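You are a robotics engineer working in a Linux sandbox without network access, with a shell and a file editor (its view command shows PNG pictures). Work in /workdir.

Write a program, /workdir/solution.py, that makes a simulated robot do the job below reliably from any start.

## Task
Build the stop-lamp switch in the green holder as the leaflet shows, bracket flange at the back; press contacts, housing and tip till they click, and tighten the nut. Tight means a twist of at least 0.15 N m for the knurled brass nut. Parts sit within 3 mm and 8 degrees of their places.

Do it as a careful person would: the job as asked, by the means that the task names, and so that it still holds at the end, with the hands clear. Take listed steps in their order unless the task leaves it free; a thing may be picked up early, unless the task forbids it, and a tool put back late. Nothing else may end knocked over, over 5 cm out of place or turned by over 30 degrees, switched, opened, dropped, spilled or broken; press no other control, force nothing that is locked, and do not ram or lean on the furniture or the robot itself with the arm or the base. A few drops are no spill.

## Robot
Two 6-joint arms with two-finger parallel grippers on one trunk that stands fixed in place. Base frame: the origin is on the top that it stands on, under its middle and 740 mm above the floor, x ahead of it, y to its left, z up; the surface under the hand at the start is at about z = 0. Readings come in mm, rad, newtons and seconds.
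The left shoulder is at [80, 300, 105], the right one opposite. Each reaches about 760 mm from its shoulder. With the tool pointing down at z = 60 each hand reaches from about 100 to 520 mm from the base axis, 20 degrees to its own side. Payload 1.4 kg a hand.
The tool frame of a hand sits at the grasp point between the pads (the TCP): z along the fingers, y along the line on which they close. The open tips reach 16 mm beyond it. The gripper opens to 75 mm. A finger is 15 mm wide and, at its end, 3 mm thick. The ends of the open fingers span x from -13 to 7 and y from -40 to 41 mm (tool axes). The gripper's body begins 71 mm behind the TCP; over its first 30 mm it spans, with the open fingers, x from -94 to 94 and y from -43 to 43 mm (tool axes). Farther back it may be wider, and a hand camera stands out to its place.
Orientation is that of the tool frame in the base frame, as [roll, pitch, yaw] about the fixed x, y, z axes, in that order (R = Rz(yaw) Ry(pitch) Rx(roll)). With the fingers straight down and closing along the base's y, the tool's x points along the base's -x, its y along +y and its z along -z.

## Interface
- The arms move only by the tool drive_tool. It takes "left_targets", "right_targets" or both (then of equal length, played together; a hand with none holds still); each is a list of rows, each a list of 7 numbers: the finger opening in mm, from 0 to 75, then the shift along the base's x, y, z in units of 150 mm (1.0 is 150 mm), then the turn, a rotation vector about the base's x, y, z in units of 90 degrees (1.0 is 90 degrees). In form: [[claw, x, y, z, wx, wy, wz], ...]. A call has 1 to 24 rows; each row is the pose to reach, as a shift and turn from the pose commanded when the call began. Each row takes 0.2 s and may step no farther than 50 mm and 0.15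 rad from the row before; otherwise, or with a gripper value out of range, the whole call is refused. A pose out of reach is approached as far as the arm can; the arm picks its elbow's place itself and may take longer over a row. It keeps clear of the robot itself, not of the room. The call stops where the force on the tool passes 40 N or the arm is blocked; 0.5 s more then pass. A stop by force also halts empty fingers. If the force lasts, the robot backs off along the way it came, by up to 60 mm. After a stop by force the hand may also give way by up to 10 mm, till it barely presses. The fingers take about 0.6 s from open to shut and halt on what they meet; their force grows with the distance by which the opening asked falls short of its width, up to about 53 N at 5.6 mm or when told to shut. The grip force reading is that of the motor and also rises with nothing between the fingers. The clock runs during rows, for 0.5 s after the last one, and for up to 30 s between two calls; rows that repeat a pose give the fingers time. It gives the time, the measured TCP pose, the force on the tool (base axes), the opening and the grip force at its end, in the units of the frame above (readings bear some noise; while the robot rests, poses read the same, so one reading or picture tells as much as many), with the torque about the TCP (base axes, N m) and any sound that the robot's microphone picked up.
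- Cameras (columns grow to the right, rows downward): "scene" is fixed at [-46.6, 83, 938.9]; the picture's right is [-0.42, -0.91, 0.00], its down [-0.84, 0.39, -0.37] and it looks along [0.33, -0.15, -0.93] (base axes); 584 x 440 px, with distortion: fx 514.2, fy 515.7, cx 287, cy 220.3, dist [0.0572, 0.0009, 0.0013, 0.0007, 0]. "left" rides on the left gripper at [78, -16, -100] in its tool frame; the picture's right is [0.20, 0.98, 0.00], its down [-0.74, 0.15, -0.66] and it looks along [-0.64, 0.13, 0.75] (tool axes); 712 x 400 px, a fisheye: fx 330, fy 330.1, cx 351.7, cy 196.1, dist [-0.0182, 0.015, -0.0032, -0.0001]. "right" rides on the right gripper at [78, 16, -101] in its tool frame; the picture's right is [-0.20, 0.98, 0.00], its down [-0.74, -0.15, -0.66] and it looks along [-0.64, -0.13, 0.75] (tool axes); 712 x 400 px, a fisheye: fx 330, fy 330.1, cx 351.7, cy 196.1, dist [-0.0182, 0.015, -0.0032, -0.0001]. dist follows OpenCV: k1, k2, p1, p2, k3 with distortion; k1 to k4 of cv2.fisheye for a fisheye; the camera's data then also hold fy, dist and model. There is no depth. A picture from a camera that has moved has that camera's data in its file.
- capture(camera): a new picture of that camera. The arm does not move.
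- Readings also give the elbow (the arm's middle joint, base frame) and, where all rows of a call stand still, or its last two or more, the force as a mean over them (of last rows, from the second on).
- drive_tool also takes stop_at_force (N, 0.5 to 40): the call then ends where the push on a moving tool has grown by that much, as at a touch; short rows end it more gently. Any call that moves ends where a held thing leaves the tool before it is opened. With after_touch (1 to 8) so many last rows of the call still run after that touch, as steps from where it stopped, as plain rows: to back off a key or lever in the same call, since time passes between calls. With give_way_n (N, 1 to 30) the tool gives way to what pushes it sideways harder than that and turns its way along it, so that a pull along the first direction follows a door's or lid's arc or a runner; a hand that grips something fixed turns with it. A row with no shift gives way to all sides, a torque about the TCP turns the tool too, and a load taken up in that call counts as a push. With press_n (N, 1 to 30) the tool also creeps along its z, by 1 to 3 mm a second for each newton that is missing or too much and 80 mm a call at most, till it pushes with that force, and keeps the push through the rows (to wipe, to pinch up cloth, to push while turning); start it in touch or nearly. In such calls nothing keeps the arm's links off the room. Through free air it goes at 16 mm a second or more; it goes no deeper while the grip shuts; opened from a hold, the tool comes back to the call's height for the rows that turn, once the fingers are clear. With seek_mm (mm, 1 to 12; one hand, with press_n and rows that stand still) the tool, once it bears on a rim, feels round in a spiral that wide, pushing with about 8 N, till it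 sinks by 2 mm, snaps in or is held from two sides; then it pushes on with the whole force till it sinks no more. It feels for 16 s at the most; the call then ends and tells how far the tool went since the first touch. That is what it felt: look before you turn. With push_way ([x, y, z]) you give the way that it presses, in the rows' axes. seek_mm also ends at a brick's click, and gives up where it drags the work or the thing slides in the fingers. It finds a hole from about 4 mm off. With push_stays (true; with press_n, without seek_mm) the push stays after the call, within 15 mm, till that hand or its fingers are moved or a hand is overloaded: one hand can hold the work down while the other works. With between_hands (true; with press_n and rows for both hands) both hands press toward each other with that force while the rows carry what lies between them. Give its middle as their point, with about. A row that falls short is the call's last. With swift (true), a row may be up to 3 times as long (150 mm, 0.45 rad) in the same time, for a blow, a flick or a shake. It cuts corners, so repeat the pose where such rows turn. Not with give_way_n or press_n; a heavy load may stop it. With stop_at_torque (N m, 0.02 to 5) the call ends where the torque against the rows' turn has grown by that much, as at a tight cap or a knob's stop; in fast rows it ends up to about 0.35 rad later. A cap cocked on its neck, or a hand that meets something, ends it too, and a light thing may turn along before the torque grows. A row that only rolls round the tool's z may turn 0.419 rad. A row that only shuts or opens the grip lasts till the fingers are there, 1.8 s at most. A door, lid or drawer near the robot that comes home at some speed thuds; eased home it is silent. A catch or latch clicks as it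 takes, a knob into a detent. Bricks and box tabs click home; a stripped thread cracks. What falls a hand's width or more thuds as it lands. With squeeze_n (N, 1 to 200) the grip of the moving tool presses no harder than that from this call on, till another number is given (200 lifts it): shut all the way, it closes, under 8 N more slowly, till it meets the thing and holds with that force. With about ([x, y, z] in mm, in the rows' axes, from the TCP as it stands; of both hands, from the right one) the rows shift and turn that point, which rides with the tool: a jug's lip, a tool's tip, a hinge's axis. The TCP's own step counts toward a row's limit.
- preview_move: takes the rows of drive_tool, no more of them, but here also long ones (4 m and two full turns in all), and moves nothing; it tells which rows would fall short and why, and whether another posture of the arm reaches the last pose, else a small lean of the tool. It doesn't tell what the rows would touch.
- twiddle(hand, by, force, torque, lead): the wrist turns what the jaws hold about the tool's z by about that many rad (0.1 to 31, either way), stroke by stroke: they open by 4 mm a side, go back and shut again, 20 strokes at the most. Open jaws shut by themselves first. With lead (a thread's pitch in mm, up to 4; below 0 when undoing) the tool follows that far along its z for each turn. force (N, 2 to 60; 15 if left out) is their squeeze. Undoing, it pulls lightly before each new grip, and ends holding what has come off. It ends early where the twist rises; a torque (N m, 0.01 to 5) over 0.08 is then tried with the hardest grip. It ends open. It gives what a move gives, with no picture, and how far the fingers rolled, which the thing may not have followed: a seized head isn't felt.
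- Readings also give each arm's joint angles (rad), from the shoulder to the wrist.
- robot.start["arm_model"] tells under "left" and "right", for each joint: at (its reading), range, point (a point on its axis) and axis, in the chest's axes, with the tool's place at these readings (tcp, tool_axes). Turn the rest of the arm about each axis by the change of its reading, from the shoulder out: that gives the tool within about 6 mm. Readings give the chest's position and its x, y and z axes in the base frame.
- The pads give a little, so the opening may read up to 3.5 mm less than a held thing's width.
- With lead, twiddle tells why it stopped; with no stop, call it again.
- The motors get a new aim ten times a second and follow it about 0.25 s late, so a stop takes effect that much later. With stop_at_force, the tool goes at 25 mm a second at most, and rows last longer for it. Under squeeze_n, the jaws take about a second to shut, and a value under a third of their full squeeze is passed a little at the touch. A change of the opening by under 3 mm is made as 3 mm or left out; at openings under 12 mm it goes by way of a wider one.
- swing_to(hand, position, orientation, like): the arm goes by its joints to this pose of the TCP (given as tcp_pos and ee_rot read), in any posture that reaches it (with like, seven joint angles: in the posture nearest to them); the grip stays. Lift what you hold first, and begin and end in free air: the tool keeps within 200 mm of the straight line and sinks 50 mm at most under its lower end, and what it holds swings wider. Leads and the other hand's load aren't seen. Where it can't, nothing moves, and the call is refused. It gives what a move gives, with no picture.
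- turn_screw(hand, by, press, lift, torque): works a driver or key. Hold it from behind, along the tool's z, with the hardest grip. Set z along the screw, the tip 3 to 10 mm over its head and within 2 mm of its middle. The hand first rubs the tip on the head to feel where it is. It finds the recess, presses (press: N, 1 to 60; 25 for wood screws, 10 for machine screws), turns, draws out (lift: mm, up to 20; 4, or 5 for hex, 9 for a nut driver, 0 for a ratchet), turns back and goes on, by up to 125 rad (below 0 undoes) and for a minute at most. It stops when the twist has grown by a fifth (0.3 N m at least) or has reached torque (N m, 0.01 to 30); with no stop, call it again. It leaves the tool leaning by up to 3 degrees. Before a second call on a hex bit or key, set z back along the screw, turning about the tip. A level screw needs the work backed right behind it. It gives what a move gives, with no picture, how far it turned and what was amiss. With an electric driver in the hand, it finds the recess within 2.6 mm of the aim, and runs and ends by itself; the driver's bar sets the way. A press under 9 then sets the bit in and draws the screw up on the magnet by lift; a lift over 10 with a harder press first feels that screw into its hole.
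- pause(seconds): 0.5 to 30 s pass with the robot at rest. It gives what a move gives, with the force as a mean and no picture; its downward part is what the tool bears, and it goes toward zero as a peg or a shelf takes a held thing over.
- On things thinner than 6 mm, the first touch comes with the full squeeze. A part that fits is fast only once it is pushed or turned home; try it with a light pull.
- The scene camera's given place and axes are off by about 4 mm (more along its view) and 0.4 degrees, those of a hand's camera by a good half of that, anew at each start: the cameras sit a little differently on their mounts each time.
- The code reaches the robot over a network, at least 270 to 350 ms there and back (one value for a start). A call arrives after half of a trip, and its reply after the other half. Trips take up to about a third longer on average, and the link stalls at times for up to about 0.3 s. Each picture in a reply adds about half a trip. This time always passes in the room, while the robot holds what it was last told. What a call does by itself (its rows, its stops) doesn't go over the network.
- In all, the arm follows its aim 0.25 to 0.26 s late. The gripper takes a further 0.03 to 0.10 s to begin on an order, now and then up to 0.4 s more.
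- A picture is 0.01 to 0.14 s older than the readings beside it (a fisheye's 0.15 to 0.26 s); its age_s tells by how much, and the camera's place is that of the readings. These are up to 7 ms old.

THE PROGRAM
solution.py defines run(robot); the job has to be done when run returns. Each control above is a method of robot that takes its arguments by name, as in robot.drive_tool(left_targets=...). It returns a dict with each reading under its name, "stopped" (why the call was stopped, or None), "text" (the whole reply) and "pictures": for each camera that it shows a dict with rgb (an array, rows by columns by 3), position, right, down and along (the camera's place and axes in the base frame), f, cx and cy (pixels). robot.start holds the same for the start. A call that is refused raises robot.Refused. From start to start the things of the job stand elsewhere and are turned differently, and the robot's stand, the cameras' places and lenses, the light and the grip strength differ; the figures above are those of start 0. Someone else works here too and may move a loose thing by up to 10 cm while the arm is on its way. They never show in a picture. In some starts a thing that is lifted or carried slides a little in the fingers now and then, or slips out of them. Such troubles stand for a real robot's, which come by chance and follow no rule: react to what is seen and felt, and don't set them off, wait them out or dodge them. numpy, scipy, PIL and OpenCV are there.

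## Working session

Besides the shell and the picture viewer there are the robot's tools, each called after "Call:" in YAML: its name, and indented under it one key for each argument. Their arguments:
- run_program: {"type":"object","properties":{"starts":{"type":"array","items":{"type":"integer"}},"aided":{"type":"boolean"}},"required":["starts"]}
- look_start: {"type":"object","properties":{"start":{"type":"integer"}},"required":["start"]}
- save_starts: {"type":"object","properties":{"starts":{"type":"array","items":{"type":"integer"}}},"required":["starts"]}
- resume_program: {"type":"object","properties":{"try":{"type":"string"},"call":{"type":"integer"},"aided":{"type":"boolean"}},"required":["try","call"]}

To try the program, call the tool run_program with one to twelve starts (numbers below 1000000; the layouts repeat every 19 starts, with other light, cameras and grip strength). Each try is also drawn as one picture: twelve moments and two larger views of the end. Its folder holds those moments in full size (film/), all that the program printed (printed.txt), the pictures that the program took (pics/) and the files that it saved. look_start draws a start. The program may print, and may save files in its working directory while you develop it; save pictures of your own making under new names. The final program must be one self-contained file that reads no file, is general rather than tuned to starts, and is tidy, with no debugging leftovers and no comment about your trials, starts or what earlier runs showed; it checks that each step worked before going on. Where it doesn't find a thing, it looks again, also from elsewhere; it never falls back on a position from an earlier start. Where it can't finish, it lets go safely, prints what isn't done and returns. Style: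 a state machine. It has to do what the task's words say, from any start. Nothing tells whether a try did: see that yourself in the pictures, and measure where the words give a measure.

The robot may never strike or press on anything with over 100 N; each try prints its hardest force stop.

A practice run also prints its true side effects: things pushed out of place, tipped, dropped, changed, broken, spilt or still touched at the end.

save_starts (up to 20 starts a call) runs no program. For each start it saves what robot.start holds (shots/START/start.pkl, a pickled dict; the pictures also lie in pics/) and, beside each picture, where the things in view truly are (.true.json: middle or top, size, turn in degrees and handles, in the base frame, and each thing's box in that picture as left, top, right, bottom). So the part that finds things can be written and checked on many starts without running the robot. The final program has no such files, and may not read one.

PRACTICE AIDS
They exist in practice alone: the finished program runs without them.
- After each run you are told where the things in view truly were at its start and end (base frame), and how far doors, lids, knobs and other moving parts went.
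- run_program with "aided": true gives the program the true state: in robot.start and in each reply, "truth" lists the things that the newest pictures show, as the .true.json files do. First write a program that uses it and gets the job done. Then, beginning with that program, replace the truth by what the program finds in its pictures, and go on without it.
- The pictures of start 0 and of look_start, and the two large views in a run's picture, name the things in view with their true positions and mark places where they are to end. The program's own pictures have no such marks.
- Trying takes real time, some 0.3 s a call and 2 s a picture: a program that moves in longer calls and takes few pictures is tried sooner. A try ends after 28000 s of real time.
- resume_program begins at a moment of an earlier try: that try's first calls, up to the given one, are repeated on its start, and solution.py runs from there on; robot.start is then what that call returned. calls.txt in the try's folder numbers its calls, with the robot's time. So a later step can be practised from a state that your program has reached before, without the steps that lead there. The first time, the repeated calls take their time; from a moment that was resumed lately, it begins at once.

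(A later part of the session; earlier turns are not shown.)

View /workdir/v/a.png

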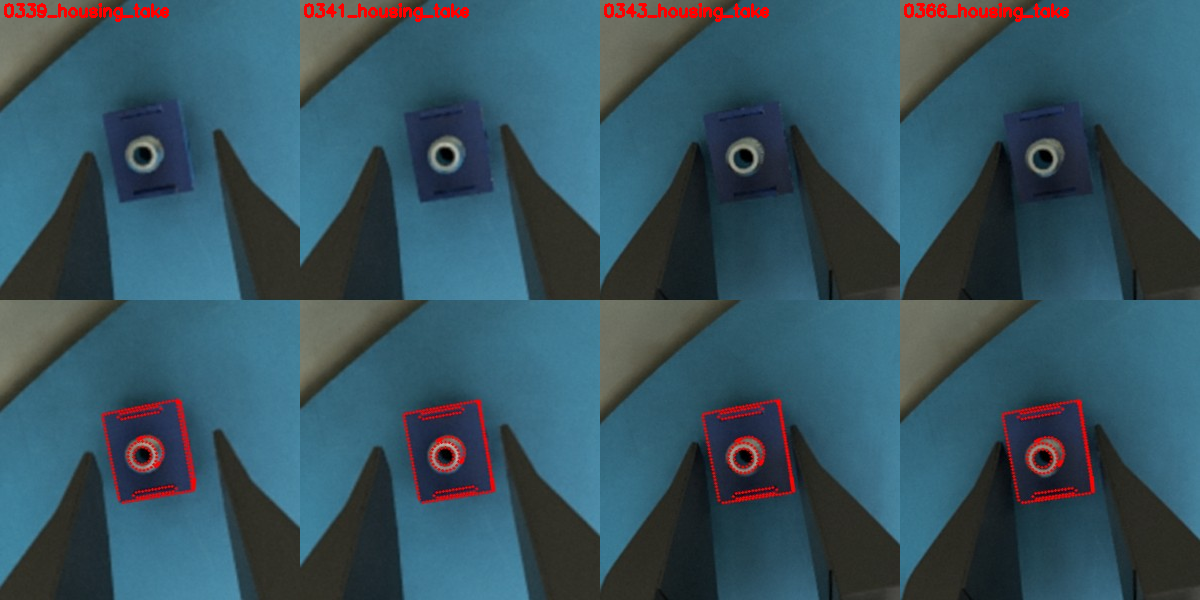

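```bash
cd /workdir && ls && wc -l src/*
```

```text
__pycache__
bak
build.sh
cal1.pkl
cal1.py
cal2.py
cal3.py
cal4.py
cal5.py
dev.py
ed.py
exp
fake.py
finger.pkl
ft
ft0.log
ft1.log
ft1.py
ft2.py
ft3.py
ft_res.pk
kin.py
lg
m1.log
m2.log
mc.py
p.py
pics
runs
sheet.py
shots
solution.py
src
start0
t.py
t2.py
t3.py
t4.py
tools.py
v
views.pkl
   244 src/a_geometry.py
   382 src/b_vision.py
   277 src/c_models.py
   378 src/d_arm.py
   252 src/e_bench.py
   306 src/f_find.py
   271 src/g_plan.py
   114 src/h_setup.py
   684 src/i_job.py
  2908 total
```

```bash
cd /workdir && cat src/c_models.py
```

```text
# ---------------------------------------------------------------------------- the hands

MIRROR = np.diag([1.0, -1, 1, 1])
TIP = 16.0


def finger_shape():
    """The finger on the tool's +y side, shut."""
    def inner(x, z):
        return np.array([x, -0.3 + 0.047 * (TIP - z), z])

    front = [inner(6, z) for z in (TIP, -10.4, -46)]
    outer = [p + Y * thick for p, thick in zip(front, (3.25, 6.5, 19.4))]
    back = [inner(-4.4, TIP), inner(-22.9, -2), inner(-55.6, -40)]
    waist, root = inner(-30.1, -10.4), [inner(6, -56), inner(-75, -56)]
    shape = Shape(1.5).path(outer).path(back).line(front[0], front[2])
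    shape.line(outer[0], front[0]).line(front[0], back[0])
    shape.solid(front[:2] + outer[:2] + back[:2] + [waist, back[0] + 3 * Y, back[1] + 4 * Y, waist + 5 * Y])
    return shape.solid([front[1], outer[1], waist, waist + 5 * Y] + root + [p + 22 * Y for p in root])


def palm_shape(side):
    """The gripper's body with the wrist, and the camera on its arm."""
    y = 16 * side
    shape = Shape(12).box(96, 108, -71, -56, at=(-32, 0)).box(110, 100, -101, -71, at=(-39, 0))
    shape.cone(76, 76, -150, -101, at=(-44, 0)).box(34, 36, -122, -86, at=(80, y))
    return shape.solid([(x, y + dy, z + dz) for x, z in ((-10, -135), (70, -122))
                        for dy in (-12, 12) for dz in (-14, 6)])


FINGER = finger_shape()
FINGER_SKIN = np.vstack([FINGER.skin(2)[FINGER.skin(2)[:, 2] > -4], FINGER.skin(6)])
FINGER_OUTLINE = Shape(0.3).path([(6, 0, 0), (6, 0, TIP), (-4.4, 0, TIP), (-22.9, 0, -2)]).points
CARRIAGE = Shape(20).box(100, 140, -101, -52, at=(-40, 0))
BALL_RADII = np.array([50, 42, 42, 42, 50, 70, 66, 50, 45, 45, 45, 48, 46, 48, 42])


def finger_places(opening):
    return [pose(Y * opening / 2), MIRROR @ pose(Y * opening / 2)]


# ---------------------------------------------------------------------------- fixtures

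def holder_shape():
    shape = Shape(1.6).box(63.4, 89.3, 0.5, 8, "grey").box(40, 47.9, 8, 23, "green")
    shape.rim(16.75, 28.7, 23).rim(8.25, 36.2, 8, (-25.8, 0))
    for x, y in itertools.product((-22, 22), (-36, 36)):
        shape.cone(7.5, 7.5, 8, 10.9, "grey", (x, y), rims=(1,))
    return shape


def rack_shape():
    return Shape(2).box(43.7, 118.4, 0.3, 5, "grey").box(28, 110.8, 5, 21.4, "grey")


def stand_shape():
    shape = Shape(1.8).box(43.9, 120, 0.3, 4.9, "grey").box(21.9, 18, 4.9, 28, "grey", (1.1, 31.6))
    shape.cone(10.6, 10.6, 28, 33.4, "grey", (0, 31.6)).cone(16.5, 16.5, 4.9, 17, "dark", (0, -32.3))
    return shape.cone(9.4, 9.4, 17, 21.8, "dark", (0, -32.3), rims=(1,))


HOLDER, RACK, STAND = holder_shape(), rack_shape(), stand_shape()
MAST = Shape(10).cone(106, 106, 0, 58).cone(96, 96, 58, 140).cone(56, 56, 140, 700)
FOOT = Shape(10).box(76, 204, 0, 12).cone(100, 100, 12, 110)


# ---------------------------------------------------------------------------- parts

def base_shape():
    shape = Shape(1.2).box(14, 25.9, 0, 12, "white", rims=(0,)).box(28.1, 34, 12, 14, "white")
    shape.box(24.2, 30.1, 14, 18.2, "white", rims=(1,)).cone(5.3, 5.3, 18.2, 26, "white", rims=(0,))
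    shape.cone(5.3, 3, 26, 28, "white", rims=())
    return shape.rim(9.4, 4.5, 18.2, (0, 9)).rim(9.4, 4.5, 18.2, (0, -9))


def contact_shape():
    side = [(4.9, 28), (4.9, 16.2), (3.05, 16.2), (3.05, 0)]
    shape = Shape(0.8).sheet(side + [(-x, z) for x, z in side[::-1]] + side[:1], 1)
    shape.sheet([(1.5 * np.cos(a), 23.7 + 1.5 * np.sin(a)) for a in np.linspace(0, 2 * np.pi, 11)], 1)
    for half, low, high in ((4.9, 16.2, 28), (3.05, 0, 16.2)):
        shape.solid(list(itertools.product((-half, half), (-0.5, 0.5), (low, high))), "yellow")
    return shape


def spring_shape():
    return Shape(0.8).cone(8.2, 8.2, 0.2, 13.7, "dark")


def slider_shape():
    return Shape(1).box(15, 15, 0, 15.9, "yellow").ring(7.1, 15.9).ring(9.6, 0).rim(15, 15, 5.5).rim(15, 15, 8.9)


def plunger_shape():
    shape = Shape(1).cone(4.4, 4.4, 0, 6.5, "dark", rims=(0,)).cone(10.8, 10.8, 6.5, 8.2, "dark")
    return shape.cone(5.5, 5.5, 8.2, 39.5, "dark", rims=()).cone(5.5, 3.6, 39.5, 41, "dark", rims=(1,))


def housing_shape():
    shape = Shape(1.3).box(28.2, 34.1, 0, 34.9, "blue").cone(11.6, 11.6, 34.9, 49.5, "grey", rims=(0,))
    shape.cone(11.6, 9.75, 49.5, 51, "grey", rims=(1,)).ring(5.9, 51).rim(24.6, 30.5, 0)
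    for y in (-14.9, 14.9):
        shape.box(16.2, 2, 34.9, 36.6, "blue", (0, y), rims=(1,))
    return shape


def bracket_shape():
    """The origin lies under the hole; the flange hangs down on the +x side."""
    profile = [(-14, 0), (-14, 2), (18, 2), (18, -20.1), (16, -20.1), (16, 0), (-14, 0)]
    shape = Shape(1.2).ring(12, 2)
    for y in (-13, 13):
        shape.path([(x, y, z) for x, z in profile])
    for x, z in profile[:5]:
        shape.line((x, -13, z), (x, 13, z))
    shape.solid(list(itertools.product((-14, 18), (-13, 13), (0, 2))), "yellow")
    return shape.solid(list(itertools.product((16, 18), (-13, 13), (-20.1, 2))), "yellow")


def washer_shape():
    return Shape(1.2).cone(23.8, 23.8, 0, 2, "grey").ring(12.5, 2)


def nut_shape():
    return Shape(1.2).cone(23.9, 23.9, 0, 8.8, "yellow").ring(11.7, 8.8)


def tip_shape():
    shape = Shape(1).cone(13.2, 13.2, 0, 10.5, "red", rims=(0,)).ring(6, 0)
    return shape.cone(13.2, 11.2, 10.5, 11.6, "red", rims=(1,))


class Grip:
    """A pose of the tool in a part's frame, and the part's width between the fingers."""

    def __init__(self, place, width, cost=0.0):
        self.pose, self.width, self.cost = place, width, cost

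    def near(self, other):
        return (norm(carry(self.pose, TIP * Z) - carry(other.pose, TIP * Z)) < 3
                and angle_between(self.pose[:3, 2], other.pose[:3, 2]) < 7 * DEG)


def pinch(axis, point, pitch, depth):
    """The pose of a tool that closes along an axis, with its tips some depth beyond a point."""
    along = turn(axis * pitch) @ (-Y if axis is Z else -Z)
    axes = np.c_[np.cross(axis, along), axis, along]
    return pose(point + (depth - TIP) * along - 0.8 * axes[:, 0], axes)


def skim(axis, point, pitch, up, thickness):
    """A pinch on a flat thing, with the fingers' lowest corner down on the surface that it lies on."""
    tool = pinch(axis, point, pitch, 0)
    outline = carry(tool, FINGER_OUTLINE)
    heights = outline @ up - (outline @ up).min()
    middle = outline[heights < thickness].mean(axis=0)
    return shifted(tool, point - middle + up * (heights[heights < thickness].mean() + 0.1 - thickness / 2))


class Kind:
    """A kind of thing: its shape, colour and symmetry, how it can lie and how it can be held.

    A pinch is a closing axis, the width along it and the points, best first, to close on.
    A thin thing has a direction and its thickness in that direction.
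    """

    def __init__(self, shape, tint, fold, centre, pinches=(), flips=False, thin=None):
        self.shape, self.tint, self.fold, self.flips = shape, tint, fold, flips
        self.centre = np.array(centre, float)
        self.corners = np.vstack(shape.corners)
        self.size = 2 * np.linalg.norm(self.corners - self.centre, axis=1).max()
        self.rests = [rest for rest in self.find_rests() if self.steadiness(rest) > (1 if shape.sheets else 0.09)]
        pitches = np.arange(-24, 24) * 7.5 * DEG
        self.grips = [Grip(pinch(axis, point, pitch, depth), width, 0.4 * rank + cost + 2 * (axis is Z))
                      for axis, width, points in pinches for rank, point in enumerate(points)
                      for depth, cost in ((4.5, 0), (2.5, 0.4), (0.9, 1.5)) for pitch in pitches]
        if thin is None:
            self.grips = [grip for grip in self.grips if carry(inverse(grip.pose), self.corners)[:, 2].min() < TIP - 3.3]
        else:
            across, thickness = thin
            self.grips += [Grip(skim(axis, point, pitch, up, thickness), width, 1.4 + 0.4 * rank)
                           for axis, width, points in pinches for rank, point in enumerate(points)
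                           for up in (across, -across) for pitch in pitches
                           if pinch(axis, point, pitch, 0)[:3, 2] @ up < (-0.85 if thickness < 3 else -0.6)]

    def variants(self, place):
        """The poses that are the same as this one to the eye."""
        if self.fold == 0 and abs(place[2, 2]) < 0.9:
            level = place[:3, :3].T @ np.cross(Z, place[:3, 2])
            return [place @ spun(Z, heading(level)) @ twin for twin in self.twins(2)]
        return [place @ twin for twin in self.twins(24)]

    def twins(self, steps=1):
        """The turns that leave the thing looking the same; a round one has as many as asked."""
        count = self.fold or steps
        turns = [spun(Z, 2 * np.pi * index / count) for index in range(count)]
        over = pose(self.centre) @ spun(X, np.pi) @ pose(-self.centre)
        return turns + [over @ t for t in turns] * self.flips

    def find_rests(self):
        """Poses on the plane z = 0 that the thing keeps, the most upright first."""
        hull = ConvexHull(self.corners).equations
        depths = -(hull[:, :3] @ self.centre + hull[:, 3])
        downs = []
        for plane, depth in sorted(zip(hull, depths), key=lambda pair: pair[0][2]):
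            foot = self.centre + depth * plane[:3]
            stable = (hull[:, :3] @ foot + hull[:, 3]).max() < 0.01
            alike = [twin[:3, :3] @ plane[:3] for twin in self.twins(64)]
            if stable and all(angle_between(a, b) > 9 * DEG for a in alike for b, _ in downs):
                downs.append((plane[:3], depth))
        rests = []
        for down, depth in downs:
            rotation = turn_onto(down, -Z) if down[2] < 0.999 else turn(X * np.pi)
            rests.append(pose(depth * Z - rotation @ self.centre, rotation))
        return rests

    def steadiness(self, rest):
        """The tilt that a resting thing takes without falling over; a round one may roll."""
        corners = carry(rest, self.corners)
        feet = corners[corners[:, 2] < 0.25][:, :2]
        if self.fold == 0 and abs(rest[2, 2]) < 0.5:
            return np.ptp(feet, axis=0).max() / self.size
        margin = cv2.pointPolygonTest(cv2.convexHull(np.float32(feet)), (0.0, 0.0), True)
        return margin / carry(rest, self.centre)[2]

    def tilts(self, rest):
        """Poses, standing on an edge, from which the thing falls back into a rest."""
        corners, height = carry(rest, self.corners), carry(rest, self.centre)[2]
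        feet, across = corners[corners[:, 2] < 0.25], heading(rest[:3, np.abs(rest[2, :3]).argmin()])
        poses = []
        for way in (turn(Z * (across + quarter * np.pi / 2)) @ X for quarter in range(4)):
            most = min(50 * DEG, np.arctan2((feet @ way).max(), height) - 13 * DEG)
            for angle in [16 * DEG] * int(most > 25 * DEG) + [most] * int(most > 8 * DEG):
                tilted = spun(np.cross(Z, way), angle) @ rest
                poses.append(shifted(tilted, -carry(tilted, self.corners)[:, 2].min() * Z))
        return poses

    def play(self, place, tilt):
        """How far a resting thing may be tilted and turned from a pose; a sheet stands only in a slot."""
        if self.shape.sheets and place[2, 2] > 0.9:
            return [min(tilt, 0.01)] * 2 + [0.01]
        return [tilt, tilt, 0.15 if self.fold else 0.002 + 0.13 * norm(place[:2, 2])]

    def yaws(self, rest):
        """The turns about the vertical that make a rest look different."""
        period = 2 * np.pi
        if abs(rest[2, 2]) > 0.99:
            period = period / self.fold if self.fold else 0.1
        elif self.flips:
            period = np.pi
        return np.arange(0, period - 0.01, 10 * DEG)


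def on_axis(*heights):
    return [height * Z for height in heights]


BRACKET_POINTS = [(20.3, 0, -2.5), (17, 0, -2), (19, 0, 1), (15, 0, 1), (9, 0, 1), (17, 0, -12)]
KINDS = {
    "base": Kind(base_shape(), "white", 2, (0, 0, 13), [(X, 28.1, on_axis(17.5, 13)), (Y, 34, on_axis(17.5, 13))]),
    "contact": Kind(contact_shape(), "yellow", 2, (0, 0, 16.2), [(X, 9.8, on_axis(24.5)), (Z, 28, on_axis(14))], thin=(Y, 1)),
    "spring": Kind(spring_shape(), "dark", 0, (0, 0, 6.95), [(X, 8.2, on_axis(13.7, 10, 7)), (Z, 13.5, on_axis(7))], flips=True),
    "slider": Kind(slider_shape(), "yellow", 4, (0, 0, 8), [(X, 15, on_axis(11, 8)), (Z, 15.9, on_axis(8))]),
    "plunger": Kind(plunger_shape(), "dark", 0, (0, 0, 20), [(X, 5.5, on_axis(31, 25))], thin=(Y, 5.5)),
    "housing": Kind(housing_shape(), "blue", 2, (0, 0, 22), [(X, 28.2, on_axis(25)), (Y, 34.1, on_axis(25))]),
    "bracket": Kind(bracket_shape(), "yellow", 1, (8.3, 0, -3.4),
                    [(Y, 26, BRACKET_POINTS), (-Y, 26, BRACKET_POINTS), (X, 32, [(2, 8, 1), (2, -8, 1)])]),
    "washer": Kind(washer_shape(), "grey", 0, (0, 0, 1), [(X, 23.8, on_axis(1))], flips=True, thin=(Z, 2)),
    "nut": Kind(nut_shape(), "yellow", 0, (0, 0, 4.4), [(X, 23.9, on_axis(6, 4.4)), (Z, 8.8, on_axis(4.4))], flips=True),
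    "tip": Kind(tip_shape(), "red", 0, (0, 0, 6), [(X, 13.2, on_axis(7.5, 6)), (Z, 11.6, on_axis(5.8))]),
    "rack": Kind(RACK, "grey", 2, (0, 0, 10)),
    "stand": Kind(STAND, "grey", 1, (0, 0, 5))}

# Grips that cost this much serve only to fetch a part from a tight place, as the housing by its neck.
FERRY_COST = 6.0
KINDS["housing"].grips += [Grip(pinch(turn(Z * yaw) @ X, 45 * Z, pitch, 4.5), 11.6, FERRY_COST)
                           for yaw in np.arange(0, 180, 15) * DEG for pitch in np.arange(-6, 7) * 7.5 * DEG]
```

```bash
cd /workdir && cat src/g_plan.py
```

```text
# ---------------------------------------------------------------------------- choosing grips

FINGER_ENDS = np.vstack([carry(place, FINGER.corners[0]) for place in finger_places(0)])
HAND_ENDS = np.array([(97, 0, -86), (-94, 0, -71), (-80, 0, -56)])
FINGER_MARKS = [(6, 3, TIP), (1, 3, TIP), (-4.4, 3, TIP), (6, 4.5, 4), (-13, 3.5, 7), (-22, 4, -2), (6, 6.5, -10)]
STOPOVER_COST = 5.0


class Site:
    """A pose in which a part is taken or left, the lift above it and how far it may fall.

    A part that is left on an edge tips over into another site.
    """

    def __init__(self, name, kind, place, lift, drop=0.0, final=False, lean_cost=1.0, margin=3, tips_to=None):
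        self.name, self.kind, self.place, self.tips_to = name, kind, place, tips_to
        self.lift, self.drop, self.final, self.lean_cost, self.margin = lift, drop, final, lean_cost, margin
        self.toll = 0 if final else STOPOVER_COST
        if tips_to:
            self.toll += 1.5 + 3 * norm(gap(place, tips_to.place)[3:])

    def holds(self, bench, arm, grips, takes):
        """The holds that pass the quick tests; takes tells whether for taking, for leaving or for both."""
        poses = np.array([grip.pose for grip in grips])
        widths = np.array([grip.width for grip in grips])
        result = []
        for place in self.kind.variants(self.place):
            tools, rooms = place @ poses, {}
            ends = (tools[:, 2, :3] @ FINGER_ENDS.T).min(axis=1) + tools[:, 2, 3]
            ends = ends - np.abs(tools[:, 2, 1]) * (widths / 2 + 2) + self.drop
            hand = (tools[:, 2, :3] @ HAND_ENDS.T).min(axis=1) + tools[:, 2, 3]
            upright = np.flatnonzero((tools[:, 2, 2] < -0.48) & (np.abs(tools[:, 2, 1]) < 0.5)
                                     & (ends > -0.3) & (hand > self.margin))
            for index, doubt in zip(upright, self.crowding(bench, tools[upright], widths[upright])):
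                tool = tools[index]
                attitude = (self, arm, *tool[:3, :2].round(2).ravel())
                if attitude not in rooms:
                    rooms[attitude] = min(arm.true.room(arm.true.guess(shifted(tool, lift * Z)) - arm.true.errors[:6])
                                          for lift in (0, self.lift))
                if rooms[attitude] > 0.01:
                    lean = np.arccos(min(1, -tool[2, 2])) / (25 * DEG)
                    cost = self.lean_cost * lean ** 2 + 6 * max(0, 0.16 - rooms[attitude]) + 2 * abs(tool[2, 1])
                    result += [Hold(attitude, grips[index], place, taking, cost, doubt) for taking in takes]
        return result

    def crowding(self, bench, tools, widths):
        """A quick guess of what the things round the site add to the cost of each pose of the tool."""
        marks = np.array([(x, side * y, z) for x, y, z in FINGER_MARKS for side in (-1, 1)])
        local = marks + np.sign(marks * Y) * (widths[:, None, None] / 2 + 3)
        points = local @ tools[:, :3, :3].transpose(0, 2, 1) + tools[:, None, :3, 3] + (4 + self.drop) * Z
        gaps = np.full(len(tools), 8.0)
        for shape, place in bench.near(self.place[:3, 3], self.kind.size / 2 + 40, (self.name,)):
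            apart = shape.distance(carry(inverse(place), points.reshape(-1, 3)))
            gaps = np.minimum(gaps, apart.reshape(-1, len(marks)).min(axis=1))
        return 0.6 * (4 - gaps).clip(0) + 4 * (gaps < -1)


class Hold:
    """One grip on a part at one site, to take it or to leave it there, and what that costs."""

    __slots__ = "attitude grip place taking site arm cost doubt checked opening drop".split()

    def __init__(self, attitude, grip, place, taking, cost, doubt):
        self.attitude, self.grip, self.place, self.taking = attitude, grip, place, taking
        self.site, self.arm = attitude[:2]
        self.cost = cost + (grip.cost if taking else self.site.toll)
        self.doubt, self.checked, self.opening, self.drop = doubt, False, grip.width + 8, 0.0

    @property
    def tool(self):
        return self.place @ self.grip.pose

    @property
    def twin(self):
        return inverse(self.site.place) @ self.place

    def check(self, bench):
        """Adds what tight room costs; infinite where the hand doesn't fit."""
        site, tool = self.site, self.tool
        self.checked, plain, self.cost = True, self.cost, np.inf
        body = np.inf
        for lift in (0, site.lift / 2, site.lift):
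            joints = self.arm.reach(shifted(tool, lift * Z))
            body = -1 if joints is None else min(body, bench.body_gap(self.arm, joints, (site.name,)))
            if body < site.margin:
                return
        other = bench.other(self.arm)
        if norm(tool[:3, 3] - other.base) < 380 and bench.arm_gap(self.arm, joints, bench.parking(other)) < 6:
            return
        shunned = sum(norm(gap(other, tool) * [1, 1, 1, 25, 25, 25]) < 14 for other in bench.shunned)
        self.cost = plain + 2.5 * shunned + 0.15 * max(0, 15 - body) + self.fit_fingers(bench)

    def fit_fingers(self, bench):
        """Chooses the opening and the drop; gives what the lack of room round the fingers costs."""
        site, width, skip = self.site, self.grip.width, (self.site.name,)
        if self.taking and bench.finger_gap(self.tool, width + 1.5, things=[(site.kind.shape, self.place)]) < 0:
            return np.inf
        flat = np.ptp(carry(self.place, site.kind.corners)[:, 2]) < 3
        spares, best = (9, 6, 4.5) if self.taking or site.tips_to else (5, 3.6), np.inf
        drops = np.linspace(0, site.drop, 4) if site.drop and not self.taking else [0]
        for spare, drop in itertools.product(spares, drops):
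            extra = 0.25 * (spares[0] - spare) + 0.2 * drop
            if extra >= best:
                continue
            tool = shifted(self.tool, drop * Z)
            near = min(bench.finger_gap(tool, opening, skip) for opening in (width, width + spare))
            if near < (-0.3 if flat else 0.4):
                continue
            aside = min(bench.finger_gap(shifted(tool, lift * Z), width + spare, skip) for lift in (3, 8, 16))
            tips = np.vstack([carry(tool @ place, FINGER.skin(7)) for place in finger_places(width + spare)])
            unknown = bench.floor.distance(tips).min()
            extra += 0.4 * max(0, 1.5 - near) + 0.6 * max(0, 4 - aside) + 0.5 * max(0, 5 - unknown)
            if aside > 0.4 and unknown > -3 and extra < best:
                best, self.opening, self.drop = extra, width + spare, drop
        return best


def cheapest_chain(bench, holds, start, seat):
    """About the cheapest chain of holds from a site, or from a hand's grip, to the seat; and its cost.

    Holds are checked only as a chain needs them. One that disappoints casts doubt on those of its attitude.
    """
    nodes, attitudes = {seat: 0, start: 1}, {}
    links = [(hold.site.tips_to or hold.site, (hold.arm, hold.grip))[::1 if hold.taking else -1] for hold in holds]
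    tails, heads = np.int32([[nodes.setdefault(node, len(nodes)) for node in link] for link in links]).reshape(-1, 2).T
    groups = np.array([attitudes.setdefault(hold.attitude, len(attitudes)) for hold in holds])
    unchecked = np.array([not hold.checked for hold in holds])
    costs = np.array([hold.cost + hold.doubt * (not hold.checked) for hold in holds])
    for checks in range(900):
        weights, ahead = costs + unchecked * (0.4 + 0.012 * checks), np.r_[0, np.full(len(nodes) - 1, np.inf)]
        for _ in range(8):
            np.minimum.at(ahead, tails, weights + ahead[heads])
        if np.isinf(ahead[1]):
            break
        chain = []
        while not chain or heads[chain[-1]]:
            node = heads[chain[-1]] if chain else 1
            chain.append(np.where(tails == node, weights + ahead[heads], np.inf).argmin())
        if not unchecked[chain].any():
            return [holds[index] for index in chain], costs[chain].sum()
        for index in chain[-1:] + chain:
            if unchecked[index]:
                holds[index].check(bench)
                surprise = holds[index].cost - costs[index]
                costs[index], unchecked[index] = holds[index].cost, False
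                costs[unchecked & (groups == groups[index])] += np.clip(0.3 * surprise, 0, 0.7)
                if np.isinf(surprise):
                    break
    return None, np.inf


def free_spots(bench, name, kind, arm):
    """Yields bare places on the table, well apart, where this hand may leave a part for the right hand."""
    def cost(spot):
        radius = norm((spot - bench.right.base)[:2])
        room = bench.room(np.array([spot + 3 * Z]), (name,), 110) - kind.size / 2
        stretch = max(0, norm((spot - arm.base)[:2]) - 380)
        tight = 3 * max(0, 45 - room) + 0.7 * max(0, 90 - room) + 1000 * (room < 15)
        return tight + 0.6 * abs(radius - 255) + stretch + 0.15 * norm(spot - bench.holder[:3, 3])

    spots = sorted((np.array([x, y, 0.0]) for x in range(120, 420, 12) for y in range(-400, 200, 12)), key=cost)
    while spots:
        yield spots[0]
        spots = [spot for spot in spots if norm(spot - spots[0]) > 85]


def stopovers(bench, seat, arm):
    """Yields groups of sites where a part may be left on its way, the likeliest first.

    A sheet may also lie on the rack with its head over the edge, where a hand can lean farther.
    """
    name, kind = seat.name, seat.kind
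    rests = [rest for rest in kind.rests if kind.steadiness(rest) > 0.41]
    if kind.shape.sheets and "rack" in bench.things:
        rack, head = bench.things["rack"][1], heading(rests[0][:3, 2])
        edges = [(side * 11, y, np.pi * (side < 0)) for side in (-1, 1) for y in (-40, -20, 0, 20, 40)]
        edges += [(0, side * 52.4, side * np.pi / 2) for side in (-1, 1)]
        places = [rack @ pose((x, y, RACK.high[2]), turn(Z * (yaw - head))) @ rests[0] for x, y, yaw in edges]
        yield [Site(name, kind, place, 30, margin=6) for place in places
               if bench.distance(carry(place, kind.shape.skin(2)) + 5 * Z, (name,)) > 4]
    for spot in itertools.islice(free_spots(bench, name, kind, arm), 5):
        frames = [(rest, pose(spot, turn(Z * yaw))) for rest in rests for yaw in kind.yaws(rest)[::2]]
        sites = [Site(name, kind, frame @ rest, 30, drop=1.0, margin=6) for rest, frame in frames]
        yield sites
        yield [Site(name, kind, frame @ tilted, 30, drop=5.0, margin=6, tips_to=site)
               for site, (rest, frame) in zip(sites, frames) for tilted in kind.tilts(rest)]


def best_way(bench, seat, source=None, arm=None, grip=None, toll=0.0):
    """The holds that bring a part to its seat, from a site or from a hand's grip; or None.

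    Stopovers are added till the way is cheap enough. The toll is for keeping the grip to the end.
    """
    grips, arms = seat.kind.grips, (bench.right, bench.left)
    firm = [grip for grip in grips if grip.cost < FERRY_COST]
    holds = seat.holds(bench, bench.right, firm, [False]) if source else []
    if source:
        start, arm = source, arms[bool(source.place[1, 3] > bench.holder[1, 3] + 60)]
        holds += [hold for hand in arms for hold in source.holds(bench, hand, grips, [True])]
    else:
        start, holds = (arm, grip), seat.holds(bench, arm, [grip], [False]) if arm is bench.right else []
        for hold in holds:
            hold.cost += toll
    way, cost = cheapest_chain(bench, holds, start, seat)
    if cost > STOPOVER_COST + 3 and not source:
        holds += seat.holds(bench, bench.right, firm, [False])
    for count, sites in enumerate(stopovers(bench, seat, arm) if cost > STOPOVER_COST + 3 else ()):
        for site, hand in itertools.product(sites, arms):
            if norm((site.place[:3, 3] - hand.base)[:2]) < 500:
                holds += site.holds(bench, hand, grips, [False] if site.tips_to else [True, False])
                holds += site.holds(bench, hand, [grip], [False]) if hand is arm and not source else []
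        way, cost = min((way, cost), cheapest_chain(bench, holds, start, seat), key=lambda found: found[1])
        if cost < 14 + 9 * count or len(holds) > 250000:
            break
    note("way", round(cost, 1), len(holds), sum(h.checked for h in holds), *[show_hold(bench, hold) for hold in way or []])  # dev
    return way


def way_to_watch(bench, shape, place, busy):
    """Waypoints to where the left camera sees a part and the holder from the side, or None."""
    arm, target = bench.left, carry(place, np.vstack(shape.corners).mean(axis=0))
    right_tool = bench.right.true.forward(busy[0])[0]
    right_eye = carry(right_tool, bench.right.mount[:3, 3])
    covers = bench.right.solids(right_tool) + bench.near(target, 200)
    lowest = carry(place, shape.skin(3))
    lowest = lowest[lowest[:, 2] < lowest[:, 2].min() + 14]
    marks = carry(bench.holder, HOLDER.points[HOLDER.points[:, 2] > 7][::12]) + 0.5 * Z

    def merit(eye):
        shares = []
        for points in (lowest, marks):
            hidden = np.zeros(len(points), bool)
            for thing, at in covers:
                hidden |= thing.hides(carry(inverse(at), points), carry(inverse(at), eye), -0.3)
            shares.append(1 - hidden.mean())
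        across = np.sin(angle_between(eye - target, right_eye - target))
        return shares[0] * min(1, 2 * shares[1]) * across * (200 / norm(eye - target)) ** 0.7

    def framed(camera):
        seen = unit(carry(inverse(camera), [target, bench.holder[:3, 3] + 15 * Z]))
        aside = np.abs(seen[:, 0])
        return ((aside < 0.68) & (seen[:, 1] > -0.42) & (seen[:, 1] < np.minimum(0.3, 0.8 * aside - 0.08))
                & (seen[:, 2] > 0)).all()

    def free(joints):
        return all(bench.arm_gap(arm, joints, other) > 9 for other in busy) and bench.clearance(arm, joints) > 8

    toward = heading(arm.base - target)
    eyes = [target + distance * np.array([np.cos(toward + a) * np.cos(e), np.sin(toward + a) * np.cos(e), np.sin(e)])
            for distance in (200, 230, 260, 300) for a in np.arange(-40, 41, 13) * DEG
            for e in np.array([13, 21, 30, 40]) * DEG]
    camera = arm.tool @ arm.mount
    staying = merit(camera[:3, 3]) if framed(camera) and free(arm.joints) else 0
    for value, eye in sorted(((merit(eye), eye) for eye in eyes), key=lambda e: -e[0]):
        if staying > 0.8 * value:
            break
        options = []
        for lean, spin in itertools.product(np.arange(2, 80, 9) * DEG, np.arange(-100, 101, 25) * DEG):
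            rotation = arm.attitude(eye, spin, lean)
            tool = pose(eye - rotation @ arm.mount[:3, 3], rotation)
            tips = carry(tool, TIP * Z)
            if tips[2] > bench.ceiling + 12 and tips[1] > target[1] + 35 and framed(tool @ arm.mount):
                options.append((-norm((tips - right_tool[:3, 3])[:2]), tool))
        for _, tool in sorted(options, key=lambda option: option[0])[:4]:
            joints = arm.reach(tool)
            path = bench.route(arm, joints, 7) if joints is not None and free(joints) else None
            if path is not None:
                return path
    return [] if staying else None
```

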